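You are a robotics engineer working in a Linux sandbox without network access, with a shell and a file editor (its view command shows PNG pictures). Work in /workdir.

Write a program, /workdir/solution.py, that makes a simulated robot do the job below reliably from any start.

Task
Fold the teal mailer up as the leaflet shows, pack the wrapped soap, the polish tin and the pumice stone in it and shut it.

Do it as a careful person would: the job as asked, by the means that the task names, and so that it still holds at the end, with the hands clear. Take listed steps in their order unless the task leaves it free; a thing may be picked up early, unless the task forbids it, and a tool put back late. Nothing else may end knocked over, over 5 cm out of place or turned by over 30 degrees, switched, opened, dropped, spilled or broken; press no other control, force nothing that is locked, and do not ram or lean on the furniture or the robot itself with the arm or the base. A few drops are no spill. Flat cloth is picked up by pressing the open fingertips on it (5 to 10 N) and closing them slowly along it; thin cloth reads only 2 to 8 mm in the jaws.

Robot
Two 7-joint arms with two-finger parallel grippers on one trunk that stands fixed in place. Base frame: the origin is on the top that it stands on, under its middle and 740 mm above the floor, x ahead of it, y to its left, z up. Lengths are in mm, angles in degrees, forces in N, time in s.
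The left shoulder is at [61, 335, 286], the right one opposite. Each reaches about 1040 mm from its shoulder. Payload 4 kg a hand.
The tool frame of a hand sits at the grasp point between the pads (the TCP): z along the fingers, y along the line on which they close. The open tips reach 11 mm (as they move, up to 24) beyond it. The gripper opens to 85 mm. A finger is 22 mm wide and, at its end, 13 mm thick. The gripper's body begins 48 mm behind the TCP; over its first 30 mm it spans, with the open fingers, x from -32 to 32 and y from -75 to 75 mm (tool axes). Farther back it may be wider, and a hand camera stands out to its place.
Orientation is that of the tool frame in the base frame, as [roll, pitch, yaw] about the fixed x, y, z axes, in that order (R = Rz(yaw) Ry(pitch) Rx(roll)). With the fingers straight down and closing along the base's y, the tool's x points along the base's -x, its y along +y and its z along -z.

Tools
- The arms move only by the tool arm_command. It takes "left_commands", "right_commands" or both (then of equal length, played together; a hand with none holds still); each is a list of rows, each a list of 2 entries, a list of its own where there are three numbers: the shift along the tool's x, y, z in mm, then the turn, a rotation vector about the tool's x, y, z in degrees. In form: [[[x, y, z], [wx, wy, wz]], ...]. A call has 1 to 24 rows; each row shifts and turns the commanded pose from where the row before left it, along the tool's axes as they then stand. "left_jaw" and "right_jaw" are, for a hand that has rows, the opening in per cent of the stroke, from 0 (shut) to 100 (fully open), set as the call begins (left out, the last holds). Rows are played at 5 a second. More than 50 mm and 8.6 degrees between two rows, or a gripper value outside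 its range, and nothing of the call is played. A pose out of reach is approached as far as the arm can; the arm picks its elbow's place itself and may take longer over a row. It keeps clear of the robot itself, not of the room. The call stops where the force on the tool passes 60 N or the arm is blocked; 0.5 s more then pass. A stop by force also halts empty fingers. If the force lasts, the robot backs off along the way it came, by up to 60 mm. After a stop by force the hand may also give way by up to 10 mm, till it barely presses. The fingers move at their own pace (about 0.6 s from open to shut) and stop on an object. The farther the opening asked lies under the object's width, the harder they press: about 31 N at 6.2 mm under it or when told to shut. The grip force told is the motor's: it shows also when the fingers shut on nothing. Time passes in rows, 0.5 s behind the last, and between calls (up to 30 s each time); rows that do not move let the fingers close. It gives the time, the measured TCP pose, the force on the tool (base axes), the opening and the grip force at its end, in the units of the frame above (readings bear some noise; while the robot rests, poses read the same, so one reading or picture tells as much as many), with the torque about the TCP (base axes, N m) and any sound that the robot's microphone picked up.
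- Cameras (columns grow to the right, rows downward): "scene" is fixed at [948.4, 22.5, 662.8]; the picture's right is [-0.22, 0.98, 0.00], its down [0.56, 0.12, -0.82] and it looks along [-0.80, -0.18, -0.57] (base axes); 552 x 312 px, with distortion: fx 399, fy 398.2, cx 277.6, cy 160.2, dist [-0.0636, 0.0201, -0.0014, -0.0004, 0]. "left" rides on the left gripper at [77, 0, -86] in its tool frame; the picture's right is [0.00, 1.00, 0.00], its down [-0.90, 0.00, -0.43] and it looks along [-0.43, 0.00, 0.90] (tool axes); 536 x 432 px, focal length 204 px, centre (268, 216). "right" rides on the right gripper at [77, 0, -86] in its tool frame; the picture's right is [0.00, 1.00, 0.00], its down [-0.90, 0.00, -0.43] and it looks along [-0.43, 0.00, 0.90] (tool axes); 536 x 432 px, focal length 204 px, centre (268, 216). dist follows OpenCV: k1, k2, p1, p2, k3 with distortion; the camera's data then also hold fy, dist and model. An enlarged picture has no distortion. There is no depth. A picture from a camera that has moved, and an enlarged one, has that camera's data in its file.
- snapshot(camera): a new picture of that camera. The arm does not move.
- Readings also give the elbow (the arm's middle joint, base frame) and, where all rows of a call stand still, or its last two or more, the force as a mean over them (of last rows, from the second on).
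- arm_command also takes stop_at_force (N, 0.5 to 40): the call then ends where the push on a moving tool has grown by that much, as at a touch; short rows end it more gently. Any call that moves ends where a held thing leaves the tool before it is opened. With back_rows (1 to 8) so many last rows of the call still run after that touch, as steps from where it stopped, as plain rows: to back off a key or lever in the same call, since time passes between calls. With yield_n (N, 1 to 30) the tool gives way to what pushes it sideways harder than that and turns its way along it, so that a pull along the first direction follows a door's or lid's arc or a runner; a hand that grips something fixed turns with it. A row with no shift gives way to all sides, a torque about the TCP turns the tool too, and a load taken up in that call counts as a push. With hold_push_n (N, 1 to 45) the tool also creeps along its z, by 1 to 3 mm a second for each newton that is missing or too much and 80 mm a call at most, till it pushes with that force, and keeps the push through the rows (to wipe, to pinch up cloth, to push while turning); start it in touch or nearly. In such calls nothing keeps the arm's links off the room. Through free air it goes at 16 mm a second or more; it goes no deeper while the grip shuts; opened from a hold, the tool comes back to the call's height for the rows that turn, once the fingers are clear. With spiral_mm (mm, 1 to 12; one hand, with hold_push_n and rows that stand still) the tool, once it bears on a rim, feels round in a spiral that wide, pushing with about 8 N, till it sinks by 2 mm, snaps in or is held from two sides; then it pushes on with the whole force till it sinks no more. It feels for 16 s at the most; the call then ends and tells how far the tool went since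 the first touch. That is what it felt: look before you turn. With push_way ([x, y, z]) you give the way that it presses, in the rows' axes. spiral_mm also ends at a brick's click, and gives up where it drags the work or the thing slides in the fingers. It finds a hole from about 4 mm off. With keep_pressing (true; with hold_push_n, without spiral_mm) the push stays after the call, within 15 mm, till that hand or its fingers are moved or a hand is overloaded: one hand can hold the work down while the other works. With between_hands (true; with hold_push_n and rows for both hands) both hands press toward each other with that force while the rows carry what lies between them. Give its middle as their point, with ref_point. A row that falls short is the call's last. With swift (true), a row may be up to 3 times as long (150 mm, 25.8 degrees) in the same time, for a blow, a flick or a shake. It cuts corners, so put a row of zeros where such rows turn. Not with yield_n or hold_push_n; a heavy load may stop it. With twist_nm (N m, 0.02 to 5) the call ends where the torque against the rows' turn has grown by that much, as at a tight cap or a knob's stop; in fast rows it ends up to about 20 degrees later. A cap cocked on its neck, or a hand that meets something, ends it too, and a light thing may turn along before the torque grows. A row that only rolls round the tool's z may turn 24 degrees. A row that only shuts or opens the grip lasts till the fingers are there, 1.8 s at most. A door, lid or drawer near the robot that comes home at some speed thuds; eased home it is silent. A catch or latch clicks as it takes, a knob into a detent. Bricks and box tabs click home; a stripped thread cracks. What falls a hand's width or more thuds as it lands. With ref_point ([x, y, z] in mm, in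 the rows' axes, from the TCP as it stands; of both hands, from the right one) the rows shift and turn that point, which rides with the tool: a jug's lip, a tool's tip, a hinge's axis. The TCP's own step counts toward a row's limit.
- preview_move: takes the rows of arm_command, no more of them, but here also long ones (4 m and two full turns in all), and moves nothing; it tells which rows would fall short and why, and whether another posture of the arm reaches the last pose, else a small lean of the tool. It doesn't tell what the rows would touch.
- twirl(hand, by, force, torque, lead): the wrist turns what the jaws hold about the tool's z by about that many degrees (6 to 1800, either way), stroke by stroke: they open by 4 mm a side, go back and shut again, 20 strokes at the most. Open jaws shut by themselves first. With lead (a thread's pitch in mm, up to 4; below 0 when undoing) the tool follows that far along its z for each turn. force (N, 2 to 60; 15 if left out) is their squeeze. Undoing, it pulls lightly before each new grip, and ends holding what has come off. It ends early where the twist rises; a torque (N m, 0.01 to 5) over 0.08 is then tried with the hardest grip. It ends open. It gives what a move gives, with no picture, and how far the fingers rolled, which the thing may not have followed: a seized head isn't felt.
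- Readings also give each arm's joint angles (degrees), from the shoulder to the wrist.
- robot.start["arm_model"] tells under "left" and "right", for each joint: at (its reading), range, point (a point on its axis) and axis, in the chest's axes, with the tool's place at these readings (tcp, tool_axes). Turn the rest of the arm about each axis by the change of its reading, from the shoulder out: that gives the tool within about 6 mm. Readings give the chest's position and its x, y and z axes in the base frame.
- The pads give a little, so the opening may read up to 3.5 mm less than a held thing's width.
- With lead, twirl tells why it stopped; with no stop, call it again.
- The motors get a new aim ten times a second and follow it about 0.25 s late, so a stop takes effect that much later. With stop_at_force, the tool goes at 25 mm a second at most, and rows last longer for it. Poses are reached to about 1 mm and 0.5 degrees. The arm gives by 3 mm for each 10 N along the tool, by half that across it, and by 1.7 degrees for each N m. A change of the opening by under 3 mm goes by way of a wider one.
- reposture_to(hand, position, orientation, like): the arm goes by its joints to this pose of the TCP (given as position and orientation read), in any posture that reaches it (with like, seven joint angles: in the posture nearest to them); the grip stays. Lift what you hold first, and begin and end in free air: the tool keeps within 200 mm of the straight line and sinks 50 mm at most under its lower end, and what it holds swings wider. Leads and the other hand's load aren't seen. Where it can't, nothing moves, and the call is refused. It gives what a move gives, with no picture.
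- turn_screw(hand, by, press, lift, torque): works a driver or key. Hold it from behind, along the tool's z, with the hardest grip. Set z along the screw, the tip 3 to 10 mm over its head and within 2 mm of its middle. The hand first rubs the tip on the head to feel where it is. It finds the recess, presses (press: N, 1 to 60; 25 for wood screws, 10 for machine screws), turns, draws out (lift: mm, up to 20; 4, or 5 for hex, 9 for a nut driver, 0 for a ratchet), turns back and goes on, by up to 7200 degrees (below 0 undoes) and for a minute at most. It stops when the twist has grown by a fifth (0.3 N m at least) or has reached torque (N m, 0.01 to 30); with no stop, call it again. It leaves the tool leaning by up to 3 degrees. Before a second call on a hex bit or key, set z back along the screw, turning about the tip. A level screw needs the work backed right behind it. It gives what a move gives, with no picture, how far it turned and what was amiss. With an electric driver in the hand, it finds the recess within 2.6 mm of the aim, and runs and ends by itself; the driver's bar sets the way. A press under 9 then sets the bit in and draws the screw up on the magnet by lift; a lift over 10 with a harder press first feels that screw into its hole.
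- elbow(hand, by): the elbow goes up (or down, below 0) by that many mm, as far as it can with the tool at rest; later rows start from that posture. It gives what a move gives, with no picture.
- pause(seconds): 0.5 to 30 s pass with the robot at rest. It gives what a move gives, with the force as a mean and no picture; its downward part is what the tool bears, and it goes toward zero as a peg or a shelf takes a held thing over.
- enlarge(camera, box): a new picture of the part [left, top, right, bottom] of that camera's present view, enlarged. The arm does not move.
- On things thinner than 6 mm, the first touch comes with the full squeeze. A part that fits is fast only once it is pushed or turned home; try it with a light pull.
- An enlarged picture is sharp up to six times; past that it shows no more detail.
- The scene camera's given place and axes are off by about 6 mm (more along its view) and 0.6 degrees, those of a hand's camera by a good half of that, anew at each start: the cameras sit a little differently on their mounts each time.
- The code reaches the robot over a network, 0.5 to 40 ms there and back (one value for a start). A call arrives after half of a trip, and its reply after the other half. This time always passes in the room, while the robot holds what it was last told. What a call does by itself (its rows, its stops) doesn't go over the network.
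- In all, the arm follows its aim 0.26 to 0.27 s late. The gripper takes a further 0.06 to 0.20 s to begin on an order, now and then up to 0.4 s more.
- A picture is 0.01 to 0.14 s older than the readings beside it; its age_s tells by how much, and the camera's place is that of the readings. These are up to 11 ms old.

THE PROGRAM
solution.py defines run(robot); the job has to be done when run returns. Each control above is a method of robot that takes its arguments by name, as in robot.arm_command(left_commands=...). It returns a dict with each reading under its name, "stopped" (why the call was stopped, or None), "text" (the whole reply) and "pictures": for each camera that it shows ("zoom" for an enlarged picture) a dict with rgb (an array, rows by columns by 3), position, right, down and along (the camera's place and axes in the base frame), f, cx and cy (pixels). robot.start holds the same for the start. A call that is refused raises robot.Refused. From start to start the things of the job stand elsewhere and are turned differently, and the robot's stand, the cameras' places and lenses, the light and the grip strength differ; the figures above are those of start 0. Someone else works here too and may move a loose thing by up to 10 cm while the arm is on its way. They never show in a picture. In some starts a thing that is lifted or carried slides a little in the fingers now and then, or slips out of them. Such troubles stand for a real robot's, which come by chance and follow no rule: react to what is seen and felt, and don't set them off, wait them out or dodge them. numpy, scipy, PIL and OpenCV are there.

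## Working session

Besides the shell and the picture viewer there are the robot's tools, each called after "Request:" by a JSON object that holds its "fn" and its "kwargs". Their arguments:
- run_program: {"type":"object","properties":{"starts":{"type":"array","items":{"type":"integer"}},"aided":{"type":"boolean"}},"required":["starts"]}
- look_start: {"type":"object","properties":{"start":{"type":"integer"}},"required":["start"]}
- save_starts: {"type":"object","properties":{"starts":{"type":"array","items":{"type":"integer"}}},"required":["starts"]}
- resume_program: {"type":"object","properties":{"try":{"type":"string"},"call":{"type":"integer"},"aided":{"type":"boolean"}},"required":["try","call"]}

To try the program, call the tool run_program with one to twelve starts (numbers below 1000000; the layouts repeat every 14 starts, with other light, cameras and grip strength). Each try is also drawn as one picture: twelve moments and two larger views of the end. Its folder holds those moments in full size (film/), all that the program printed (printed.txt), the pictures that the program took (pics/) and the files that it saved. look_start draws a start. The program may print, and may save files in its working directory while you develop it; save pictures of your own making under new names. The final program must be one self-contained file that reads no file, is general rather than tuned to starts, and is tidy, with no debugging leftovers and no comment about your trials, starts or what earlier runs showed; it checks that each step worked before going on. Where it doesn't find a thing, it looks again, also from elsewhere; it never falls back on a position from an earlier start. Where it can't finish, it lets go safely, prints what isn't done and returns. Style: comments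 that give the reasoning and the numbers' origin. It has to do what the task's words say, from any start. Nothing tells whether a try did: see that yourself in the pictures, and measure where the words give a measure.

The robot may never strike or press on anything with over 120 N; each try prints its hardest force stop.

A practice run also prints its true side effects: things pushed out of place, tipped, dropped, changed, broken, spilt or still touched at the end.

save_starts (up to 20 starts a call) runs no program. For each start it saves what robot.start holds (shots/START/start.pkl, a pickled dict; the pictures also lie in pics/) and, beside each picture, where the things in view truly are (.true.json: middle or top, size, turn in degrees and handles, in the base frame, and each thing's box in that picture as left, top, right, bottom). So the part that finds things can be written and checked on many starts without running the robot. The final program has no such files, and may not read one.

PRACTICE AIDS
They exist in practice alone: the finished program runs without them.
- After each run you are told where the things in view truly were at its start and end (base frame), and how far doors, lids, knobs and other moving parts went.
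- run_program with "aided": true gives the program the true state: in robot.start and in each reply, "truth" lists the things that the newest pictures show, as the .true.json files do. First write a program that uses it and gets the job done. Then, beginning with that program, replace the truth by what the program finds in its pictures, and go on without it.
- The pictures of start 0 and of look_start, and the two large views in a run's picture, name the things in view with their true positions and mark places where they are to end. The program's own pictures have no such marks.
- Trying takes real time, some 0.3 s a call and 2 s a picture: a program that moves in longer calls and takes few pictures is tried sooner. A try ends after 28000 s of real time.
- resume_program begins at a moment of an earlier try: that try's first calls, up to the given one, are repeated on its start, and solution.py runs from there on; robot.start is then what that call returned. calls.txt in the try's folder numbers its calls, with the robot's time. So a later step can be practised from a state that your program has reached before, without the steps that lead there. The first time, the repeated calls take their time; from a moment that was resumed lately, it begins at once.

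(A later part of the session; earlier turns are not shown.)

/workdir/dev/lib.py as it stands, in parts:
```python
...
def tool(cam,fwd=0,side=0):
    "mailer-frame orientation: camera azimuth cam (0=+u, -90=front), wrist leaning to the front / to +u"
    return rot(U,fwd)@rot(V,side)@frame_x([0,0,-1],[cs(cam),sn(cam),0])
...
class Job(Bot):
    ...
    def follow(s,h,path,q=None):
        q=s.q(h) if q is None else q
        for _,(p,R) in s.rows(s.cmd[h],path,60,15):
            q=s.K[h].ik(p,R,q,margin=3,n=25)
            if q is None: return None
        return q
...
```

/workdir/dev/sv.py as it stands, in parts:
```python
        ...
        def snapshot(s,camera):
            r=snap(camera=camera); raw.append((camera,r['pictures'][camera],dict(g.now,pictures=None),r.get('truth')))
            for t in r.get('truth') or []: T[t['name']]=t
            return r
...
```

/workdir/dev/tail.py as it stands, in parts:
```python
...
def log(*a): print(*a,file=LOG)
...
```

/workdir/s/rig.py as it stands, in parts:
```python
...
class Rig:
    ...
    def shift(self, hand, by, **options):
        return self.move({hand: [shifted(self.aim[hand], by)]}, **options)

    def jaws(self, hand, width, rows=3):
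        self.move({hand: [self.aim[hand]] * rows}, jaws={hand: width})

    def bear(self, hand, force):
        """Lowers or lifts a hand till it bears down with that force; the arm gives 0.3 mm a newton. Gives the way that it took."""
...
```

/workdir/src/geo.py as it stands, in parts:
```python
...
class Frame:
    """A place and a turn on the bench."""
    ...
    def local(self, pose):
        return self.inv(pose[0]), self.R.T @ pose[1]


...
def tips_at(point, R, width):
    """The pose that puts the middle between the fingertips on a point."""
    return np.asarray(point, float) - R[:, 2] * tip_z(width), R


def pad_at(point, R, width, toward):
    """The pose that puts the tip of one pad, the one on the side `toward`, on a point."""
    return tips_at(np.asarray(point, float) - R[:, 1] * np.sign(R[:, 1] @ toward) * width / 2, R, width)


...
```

```bash
cd /workdir; sed -n '/def roll/,/^def [a-z_]*(/p' src/steps.py | head -90
```

```text
    def roll_options(self, s):
        outer, top, inner, options = ("outer", s), ("top", s), ("inner", s), []
        for o in grid(hand=HANDS, camera=(-90,), forward=(0, 15, 30), side=(0, 15)):
            def outer_pad(crease, angle, radius, folds, o=o):
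                out, up = arc(angle, radius)
                R = tool(o["camera"], o["forward"], s * 5)
                up += 11 * sn(o["forward"]) - np.interp(angle, (0, 5), (1, 0))
                return pad_at((s * (crease + out), np.interp(angle, (55, 100), (-28, -20)), up), R, 54, s * U), 54, folds

            def curl(angle, radius=62, outer_pad=outer_pad):
                return outer_pad(167, angle, radius, {inner: angle})

            def lift(angle, radius=None, outer_pad=outer_pad):
                return outer_pad(103.5, 18 + 1.1 * angle, radius or np.interp(angle, (0, 35), (104, 98)), {outer: angle, top: 45})

            def over(angle, fold, radius, lean, o=o):
                R = tool(o["camera"], o["forward"] * np.interp(fold, (40, 90), (1, 0.5)), s * lean)
                folds = {outer: angle, top: max(0, fold - 25), inner: min(fold, 25)}
                tip = touching(inner, folds, (s * (170.5 + radius), 0), R, FINGER * (1, -s * np.sign(R[0, 1]), 1))
                return pad_at(tip, R, 54, -s * U), 54, folds

            def down(z, lean, width, fold, o=o):
                R = tool(o["camera"], o["forward"] / 2 * lean / 25, s * lean)
                return pad_at((s * 106.5, 0, z), R, width, s * U), width, {outer: 90, top: 90, inner: fold}
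            lifts = [curl(0, 75), curl(0), curl(40)] + [lift(a) for a in range(0, 76, 15)]
            overs = ([over(a, f, r, o["side"]) for a, f, r in ((28, 22, 42), (50, 28, 36), (72, 30, 26))] + [over(90, 35, 14, 20)]
                     + [over(90, f, r, 25) for f, r in ((55, 17), (75, 24), (92, 33))] + [down(38, 22, 54, 10), down(35, 14, 54, 20), down(34, 5, 54, 30)])
            options.append(Option(o["hand"], (o["forward"] + 15 - o["side"]) / 100, lifts + overs, curl=curl, lift=lift, lifts=lifts, overs=overs, down=down, o=o))
        return options

    def roll(self, work, s):
        g, hand = self.rig, work.hand
        keys = ["lr"[s > 0] + k for k in ("ow", "wt", "iw", "fe", "be")]
        self.come(work)
        off = self.bite(hand, work.lifts[0], work.curl(0), -s * U, 9)
        self.run(hand, [(shifted(work.curl(a)[0], off), 0, a) for a in (10, 20, 30, 40, 50)], mm=4, keys=keys, parts=1)
        self.run(hand, [work.curl(40, 72), work.curl(6, 72)], mm=12, keys=keys)
        self.run(hand, [work.curl(a, r) for a, r in ((6, 56), (17, 53), (30, 51))], mm=5, keys=keys)
        self.run(hand, work.lifts[3:], mm=7, keys=keys, parts=4)
        if float(ab(g.now, keys[0]).split('=')[-1]) < 60: raise Failed('no lift')
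        self.run(hand, [work.lift(55), work.lift(35), work.lift(18)], mm=15, keys=keys)
        first = work.overs[0][0]
        g.move({hand: [shifted(g.aim[hand], Z * 45), self.M.pose(shifted(first, Z * 60)), self.M.pose(first)]}, mm=25)
        self.log(hand, "behind", *keys)
        self.roll2(work, s)

    def roll2(self, work, s):
        g, hand = self.rig, work.hand
        keys = ["lr"[s > 0] + k for k in ("ow", "wt", "iw", "fe", "be")] + ["bw"]
        self.run(hand, work.overs[1:], mm=6, deg=4, keys=keys, parts=9)
        for z, width in ((33, 40), (30, 26)):
            g.move({hand: self.poses([work.down(z, 0, width, 0)])}, mm=6, jaws={hand: width})
            self.log(hand, f"jaws {width}", *keys)
        self.seat(hand, s, work.o["camera"])

    def seat(self, hand, s, camera):
        g = self.rig
        keys = ["lr"[s > 0] + k for k in ("ow", "wt", "iw", "fe", "be")] + ["bw"]

        def astride(lean):
            return self.M.pose(tips_at((s * 100.3, 0, 30), tool(camera, 0, s * lean), 10))
        g.heard = ""
        for _ in range(3):
            g.move({hand: [astride(-8)]}, mm=5, deg=4, jaws={hand: 22})
            self.log(hand, "tilt", *keys)
            g.jaws(hand, 0, 1)
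            g.move({hand: [astride(2)]}, deg=2)
            self.log(hand, "rolled", *keys)
            if g.width(hand) < 11:
                break
        for force in (20, 26, 32, 38):
            if "click" in g.heard:
                break
            self.bear(hand, force)
            self.log(hand, f"bear {force}", *keys)
        print([l for l in g.heard.split("\n") if "click" in l.lower()])

    # ---- the lid and its flaps
    def wing_options(self, s):
        options = []
        for o in grid(hand=HANDS, lean=(8, 15, 22)):
            def on_lid(u, along, off, slope):
                return np.array([s * u, 62 + along * cs(slope) - off * sn(slope), 62 + along * sn(slope) + off * cs(slope)])

            def turned(angle, width=3, behind=0, o=o):
                R = tool(90 - s * (90 + angle), -o["lean"])
                point = on_lid(92 + 38 * cs(angle), 68, 38 * sn(angle) - behind, 90 - o["lean"])
                return tips_at(point, R, width), width, {"lid": 6 - o["lean"], ("wing", s): angle}

            def pushed(u, along, off, slope, lean, angle):
```

```bash
cd /workdir; ls -d runs/04[3-9]* | tr '\n' ' '; grep -l -i "click" runs/04*/printed.txt runs/05[0-3]*/printed.txt | tr '\n' ' '; echo; grep -h -B24 "click" runs/04[5-6]*/printed.txt | cut -c1-150 | tail -50 | head -26; awk '/^===/{print substr($0,1,40)} /^[0-9]+ [0-9]+s (roll|bear)/ && /wt=|click/' runs/063_start11/log.txt | sed -n '/=== 9/,/=== 15/p' | sed 's/([lr]F[^)]*)//; s/dM=[^ ]*//; s/  */ /g' | cut -c1-110 | grep -v "\[-\?\(2..\|1[4-9].\),"
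```

```text
runs/043_start3 runs/044_start3 runs/045_start3 runs/046_start3 runs/047_start3 runs/048_start3 runs/049_start3 runs/044_start3/printed.txt runs/046_start3/printed.txt 
50 r [-178.8  -32.1   55.1] F [-4.5 -1.6  1.9] w 55.2 M=[295.0, 51.0, 2.0],85.0,0 low=0.1 lwt=14.8 liw=36.4 lfe=94.3 lbe=None
[6] r [-210.7  -31.4   11.2] F [-0.8 -0.8  0.3] w 54.9 M=[295.0, 51.0, 2.0],85.0,0 low=0.1 lwt=-0.6 liw=13.0 lfe=94.3 lbe=None
[30] r [-185.8  -31.    30.2] F [-3.5 -0.2  2.6] w 55.7 M=[295.0, 52.0, 2.0],85.0,0 low=-0.0 lwt=9.6 liw=32.6 lfe=94.3 lbe=92.5
[15, 45] r [-160.9  -32.3   61.5] F [-0.7  0.5 -0.4] w 54.7 M=[296.0, 52.0, 2.0],86.0,0 low=14.6 lwt=13.5 liw=39.7 lfe=94.3 lbe=92.5
[45, 45] r [-115.8  -29.9   96. ] F [-1.   0.1  1.1] w 55.2 M=[295.0, 51.0, 2.0],85.0,0 low=45.1 lwt=12.6 liw=39.9 lfe=94.3 lbe=92.5
[60, 45] r [-88.6 -27.1 103.2] F [-0.4 -0.3  1.7] w 54.9 M=[295.0, 51.0, 2.0],85.0,0 low=64.9 lwt=10.3 liw=35.8 lfe=94.3 lbe=92.5
[75, 45] r [-59.7 -23.2 102.7] F [-0.1 -0.3  1.2] w 54.9 M=[295.0, 51.0, 2.0],85.0,0 low=86.0 lwt=7.4 liw=29.9 lfe=94.3 lbe=92.5
[18, 45] r [-158.   -30.5   66.4] F [ 0.5 -0.2  0.4] w 54.9 M=[295.0, 51.0, 2.0],85.0,0 low=39.5 lwt=1.4 liw=19.7 lfe=94.3 lbe=92.5
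behind r [-244.1   -1.8   34.4] F [-0.4 -0.  -0.1] w 54.9 M=[295.0, 51.0, 2.0],85.0,0 low=39.5 lwt=1.4 liw=19.7 lfe=None lbe=None
[50, 3, 25] r [-198.    -2.3   76.9] F [-0.7  0.   0.2] w 54.6 M=[295.0, 51.0, 2.0],85.0,0 low=51.2 lwt=1.4 liw=19.7 lfe=94.3 lbe=None bw=83.5
[72, 5, 25] r [-155.4   -0.5   85.3] F [-1.1  0.1  0.9] w 54.6 M=[295.0, 51.0, 2.0],85.0,0 low=73.7 lwt=2.5 liw=21.0 lfe=94.3 lbe=92.5 bw=None
[90, 10, 25] r [-125.9   -0.9   74.6] F [-1.2  1.   1.9] w 54.6 M=[295.0, 51.0, 2.0],85.0,0 low=90.5 lwt=6.9 liw=27.2 lfe=94.3 lbe=92.5 bw=None
[90, 30, 25] r [-113.4   -1.3   69.9] F [-1.6 -0.   1.6] w 55.7 M=[295.0, 51.0, 2.0],85.0,0 low=90.6 lwt=13.0 liw=36.6 lfe=95.3 lbe=92.5 bw=None
[90, 50, 25] r [-100.8   -1.4   65.5] F [-2.6 -2.1  3.9] w 57.0 M=[295.0, 51.0, 2.0],85.0,0 low=90.6 lwt=23.9 liw=39.8 lfe=95.8 lbe=92.5 bw=None
[90, 67, 25] r [-88.8  -1.4  56.8] F [-1.4 -0.9  4.3] w 57.4 M=[295.0, 51.0, 2.0],85.0,0 low=90.6 lwt=43.7 liw=39.9 lfe=95.8 lbe=92.5 bw=None
[90, 90, 10] r [-80.9  -4.4  49.8] F [-0.7 -0.6  2.9] w 57.5 M=[295.0, 51.0, 2.0],85.0,0 low=90.6 lwt=62.0 liw=38.5 lfe=95.8 lbe=92.5 bw=None
[90, 90, 20] r [-80.2  -3.2  42.2] F [ 0.2 -0.5  2.3] w 56.4 M=[295.0, 51.0, 2.0],85.0,0 low=90.5 lwt=79.9 liw=35.4 lfe=95.4 lbe=92.5 bw=None
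[90, 90, 30] r [-78.8  -2.2  35.7] F [ 0.8 -1.2  1.8] w 55.0 M=[295.0, 51.0, 2.0],85.0,0 low=86.7 lwt=82.4 liw=40.1 lfe=94.3 lbe=88.9 bw=None
jaws 40 r [-85.9  -2.4  32.5] F [2.5 0.1 0.8] w 40.3 M=[295.0, 50.0, 2.0],85.0,0 low=87.4 lwt=80.0 liw=57.4 lfe=94.3 lbe=89.0 bw=None
jaws 26 r [-91.8  -2.6  29. ] F [2.2 0.9 0.9] w 27.0 M=[295.0, 50.0, 2.0],85.0,0 low=89.2 lwt=88.1 liw=66.0 lfe=93.6 lbe=89.3 bw=None
tilt r [-98.3  -3.1  29.6] F [2.6 0.5 0.9] w 23.2 M=[295.0, 49.0, 2.0],85.0,0 low=88.9 lwt=86.9 liw=78.2 lfe=89.5 lbe=89.4 bw=83.6
rolled r [-99.5  -2.7  30.8] F [ 1.1 -0.5  3.5] w 9.2 M=[295.0, 49.0, 2.0],85.0,0 low=90.2 lwt=63.6 liw=116.2 lfe=89.7 lbe=89.8 bw=83.6
bear 20 r [-99.5  -2.8  30.7] F [-1.2  2.  17.4] w 9.2 M=[295.0, 49.0, 2.0],85.0,0 low=90.2 lwt=63.8 liw=115.9 lfe=89.7 lbe=89.8 bw=83.6
bear 26 r [-99.5  -2.9  28.8] F [-2.1  2.7 24.6] w 9.8 M=[295.0, 49.0, 2.0],85.0,0 low=89.7 lwt=81.2 liw=99.1 lfe=89.5 lbe=89.5 bw=83.6
['heard: click, click']
=== 9 roll the first side wall call 279 
326 412s roll L[60,-20,101] F[1,-1,0] w54.5 -3],-0.1 riw=29 rwt=7 row=86 
333 427s roll L[80,1,39] F[1,0,3] w55.6 1],0.1 riw=51 rwt=70 rbe=93 
334 428s roll L[87,1,34] F[0,0,0] w40.5 0],0.1 riw=63 rwt=72 row=88 rbe=90 
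335 430s roll L[93,1,31] F[2,-1,2] w24.1 0],0.1 rwt=76 riw=80 
337 433s roll L[101,0,33] F[6,1,5] w11.7 0],0.1 rwt=65 riw=115 row=90 rfe=90 
338 434s roll L[100,0,32] F[0,1,3] w9.3 0],0.1 rwt=60 riw=120 
344 439s bear L[100,0,31] F[5,4,33] w9.5 0],0.1 rwt=62 riw=118 
346 440s bear L[100,0,28] F[4,4,33] w9.5 0],0.1 rwt=64 riw=115 
348 442s bear L[100,-1,25] F[5,4,34] w9.5 0],0.1 rwt=67 riw=113 
350 443s bear L[100,-1,23] F[5,4,34] w9.5 0],0.1 riw=111 rwt=69 
355 448s roll L[100,0,24] F[-1,0,0] w44.5 1],0.1 row=88 riw=97 rwt=57 
356 449s roll L[101,0,104] F[-1,1,0] w44.5 1],0.1 riw=70 rwt=40 rbe=86 row=52 
=== 10 roll the first side wall call 400
430 524s roll L[80,2,36] F[2,-1,0] w54.5 -1],-0.1 riw=78 rwt=46 row=87 
431 525s roll L[86,1,34] F[1,-1,0] w39.9 -1],-0.1 riw=87 rwt=50 
432 527s roll L[92,1,30] F[1,0,0] w26.3 -1],-0.1 rwt=56 riw=98 row=89 
433 528s roll L[99,1,30] F[-1,0,0] w22.5 -1],-0.1 rwt=59 riw=107 
447 541s roll L[100,1,31] F[-1,0,0] w43.9 -1],-0.1 rwt=54 riw=96 row=88 rbe=89 
448 542s roll L[99,1,112] F[0,-1,1] w43.9 -1],-0.1 riw=72 rwt=40 rbe=86 row=52 
=== 11 roll the first side wall call 490
513 603s bear R[-68,-55,25] F[-1,-1,13] w2.8 1],-0.3 riw=72 rwt=38 
522 618s roll L[91,2,37] F[20,3,6] w58.2 0],0.5 rwt=56 row=91 riw=86 rfe=102 rbe=93 
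523 619s roll L[99,3,33] F[21,3,6] w45.3 0],1.5 rwt=62 riw=110 rfe=92 
527 624s roll L[103,1,32] F[5,1,4] w41.1 0],0.5 rwt=60 
530 628s roll L[97,0,31] F[-3,0,0] w36.6 0],-0.5 rwt=63 riw=116 bw=82 STOP stopped in row 5 (left hand): the h
537 639s bear L[99,0,27] F[-3,0,10] w35.4 -1],-0.5 rwt=66 riw=114 
541 642s bear L[98,0,25] F[-1,3,19] w35.9 -1],-0.5 riw=105 rwt=75 
542 643s bear L[98,0,24] F[0,4,23] w35.9 -1],-0.5 riw=102 rwt=79 
543 644s bear L[98,0,24] F[0,3,29] w35.9 -1],-0.5 : click, click 
=== 12 fold the second front ear call 55
=== 13 fold the second back ear call 583
=== 14 roll the second side wall call 60
619 757s roll R[-60,-21,102] F[-1,1,1] w54.0 0],-0.1 liw=27 lwt=10 low=85 
626 772s roll R[-79,-1,37] F[-1,1,2] w54.0 -1],-0.3 liw=35 lwt=84 
627 773s roll R[-86,0,33] F[1,0,3] w40.1 -1],-0.3 liw=46 lwt=89 low=89 
632 780s roll R[-102,0,32] F[-5,-1,6] w11.8 -2],-0.3 lwt=67 liw=113 low=90 
633 781s roll R[-101,0,31] F[1,0,3] w9.6 -2],-0.3 lwt=60 liw=119 
638 785s bear R[-101,0,30] F[-4,4,29] w9.6 -2],-0.3 lwt=67 liw=112 
639 786s bear R[-101,-1,28] F[-3,3,32] w9.6 -2],-0.3 lwt=80 liw=100 : click, click 
=== 15 pack the wrapped soap call 653 t 
```

```bash
cd /workdir; cat > /tmp/e2.py <<'E'
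def go(job,rig,robot):
    s,hand=1,'left'; c=SimpleNamespace(forward=15,side=15); job.M=Frame(267.1,-123.4,89.8); self=job
    log(robot.T['teal mailer']['centre'],robot.T['teal mailer']['yaw'],job.M.local(rig.aim[hand])[0])
    for z, width in ((33, 40), (30, 26)):
        self.follow(hand, [(pad_at((s * 106.5, 0, z), tool(-90), width, s * U),)], 6, 8, jaws={hand: width})
    def seated(lean,v,z,side=0): return tips_at((s*100.3,v,z),tool(-90,lean,s*side),10),10,{}
    self.follow(hand,[seated(35,28,32)],6,5,jaws={hand:22})
    rig.jaws(hand,0,3)
    rig.jaws(hand,8,3)
    rig.heard=''
    for force in (14,20,26,32,38):
        if 'click' not in rig.heard: rig.bear(hand,force)
    robot.snapshot(camera='left'); robot.enlarge(camera='scene',box=[200,130,360,220])
    rig.bear(hand,0); rig.jaws(hand,44); rig.shift(hand,-80*rig.aim[hand][1][:,2],mm=20)
E
./x 063_start8 8 /tmp/e2.py
```

```text
built
```

Request:
{"fn": "resume_program", "kwargs": {"try": "063_start8", "call": 290, "aided": true}}

```text
start 8: the program ran to its end; ended at 430 s after 37 calls; force stops 0; side effects: set box front is still touched; picture: runs/064_start8/film.png
truly, at the start (base frame, mm): teal mailer middle [213.0, -69.0, 2.0], turned 106.0 degrees; wrapped soap middle [300.0, 222.0, 9.0], turned -36.0 degrees; teal mailer inside top [209.0, -70.0, 3.0], turned 106.0 degrees; polish tin middle [181.0, 285.0, 9.0], turned 132.0 degrees; pumice stone middle [47.0, 163.0, 9.0], turned -20.0 degrees; brass thumb nut middle [295.0, 515.0, 18.0], turned 90.0 degrees; terminal cap middle [295.0, 450.0, 13.0], turned 90.0 degrees; terminal cap middle [295.0, 395.0, 13.0], turned 90.0 degrees; teal mailer front wall middle [296.0, -44.0, 2.0], turned to 0.0 degrees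 (shut 90.0, open 0.0); teal mailer left front ear middle [330.0, -164.0, 2.0], turned to -0.0 degrees (shut 90.0, open 0.0); clamp bar middle [232.0, 423.0, 14.0], turned 90.0 degrees; anode seal middle [230.0, 515.0, 16.0], turned 90.0 degrees; teal mailer right front ear middle [260.0, 75.0, 2.0], turned to -0.0 degrees (shut 90.0, open 0.0); heating element middle [155.0, 460.0, 68.0], turned 90.0 degrees; heater flange middle [235.0, 645.0, 94.0], turned 90.0 degrees; teal mailer left outer wall middle [251.0, -197.0, 2.0], turned to -0.0 degrees (shut 90.0, open 0.0)
truly, at the end (base frame, mm): teal mailer middle [267.0, -121.0, 2.0], turned 90.0 degrees; wrapped soap middle [300.0, 222.0, 9.0], turned -36.0 degrees; teal mailer inside top [263.0, -121.0, 3.0], turned 90.0 degrees; polish tin middle [181.0, 285.0, 9.0], turned 132.0 degrees; pumice stone middle [47.0, 163.0, 9.0], turned -20.0 degrees; teal mailer right wall top middle [266.0, -21.0, 64.0], turned to 79.2 degrees (shut 90.0, open 0.0); teal mailer left front ear middle [336.0, -243.0, 31.0], turned to -27.7 degrees (shut 90.0, open 0.0); teal mailer right inner wall middle [266.0, -25.0, 34.0], turned to 100.0 degrees (shut 90.0, open 0.0); teal mailer right outer wall middle [266.0, -18.0, 33.0], turned to 89.6 degrees (shut 90.0, open 0.0); teal mailer front wall middle [323.0, -121.0, 32.0], turned to 89.8 degrees (shut 90.0, open 0.0); teal mailer left outer wall middle [268.0, -255.0, 2.0], turned to 0.3 degrees (shut 90.0, open 0.0); teal mailer right back ear middle [231.0, -21.0, 34.0], turned to 89.5 degrees (shut 90.0, open 0.0); teal mailer left wall top middle [268.0, -289.0, 2.0], turned to 0.1 degrees (shut 90.0, open 0.0); teal mailer right lid wing middle [169.0, -7.0, 107.0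], turned to -0.3 degrees (shut 90.0, open 0.0); teal mailer left back ear middle [200.0, -245.0, 30.0], turned to -17.6 degrees (shut 90.0, open 0.0); teal mailer back wall middle [207.0, -121.0, 32.0], turned to 83.3 degrees (shut 90.0, open 0.0)
truly, parts that move: teal mailer front wall turns from 90 (shut) to 0 (open) degrees: 0 at the start, 0 to 154.3 on the way, 89.8 at the end; teal mailer left front ear turns from 90 (shut) to 0 (open) degrees: -0 at the start, -56.5 to -0 on the way, -27.7 at the end; teal mailer right front ear turns from 90 (shut) to 0 (open) degrees: -0 at the start, -56.5 to 164.1 on the way, 89.5 at the end; teal mailer left outer wall turns from 90 (shut) to 0 (open) degrees: -0 at the start, -0 to 0.8 on the way, 0.3 at the end; teal mailer left wall top turns from 90 (shut) to 0 (open) degrees: 0 at the start, 0 to 0.1 on the way, 0.1 at the end; teal mailer back wall turns from 90 (shut) to 0 (open) degrees: -0 at the start, -0.3 to 143.2 on the way, 83.3 at the end; teal mailer left back ear turns from 90 (shut) to 0 (open) degrees: 0 at the start, -17.8 to 0.1 on the way, -17.6 at the end; teal mailer left inner wall turns from 90 (shut) to 0 (open) degrees: 0 at the start, 0 to 0 on the way, -0 at the end
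calls 274 pics 2 t 430 cpu 1
```

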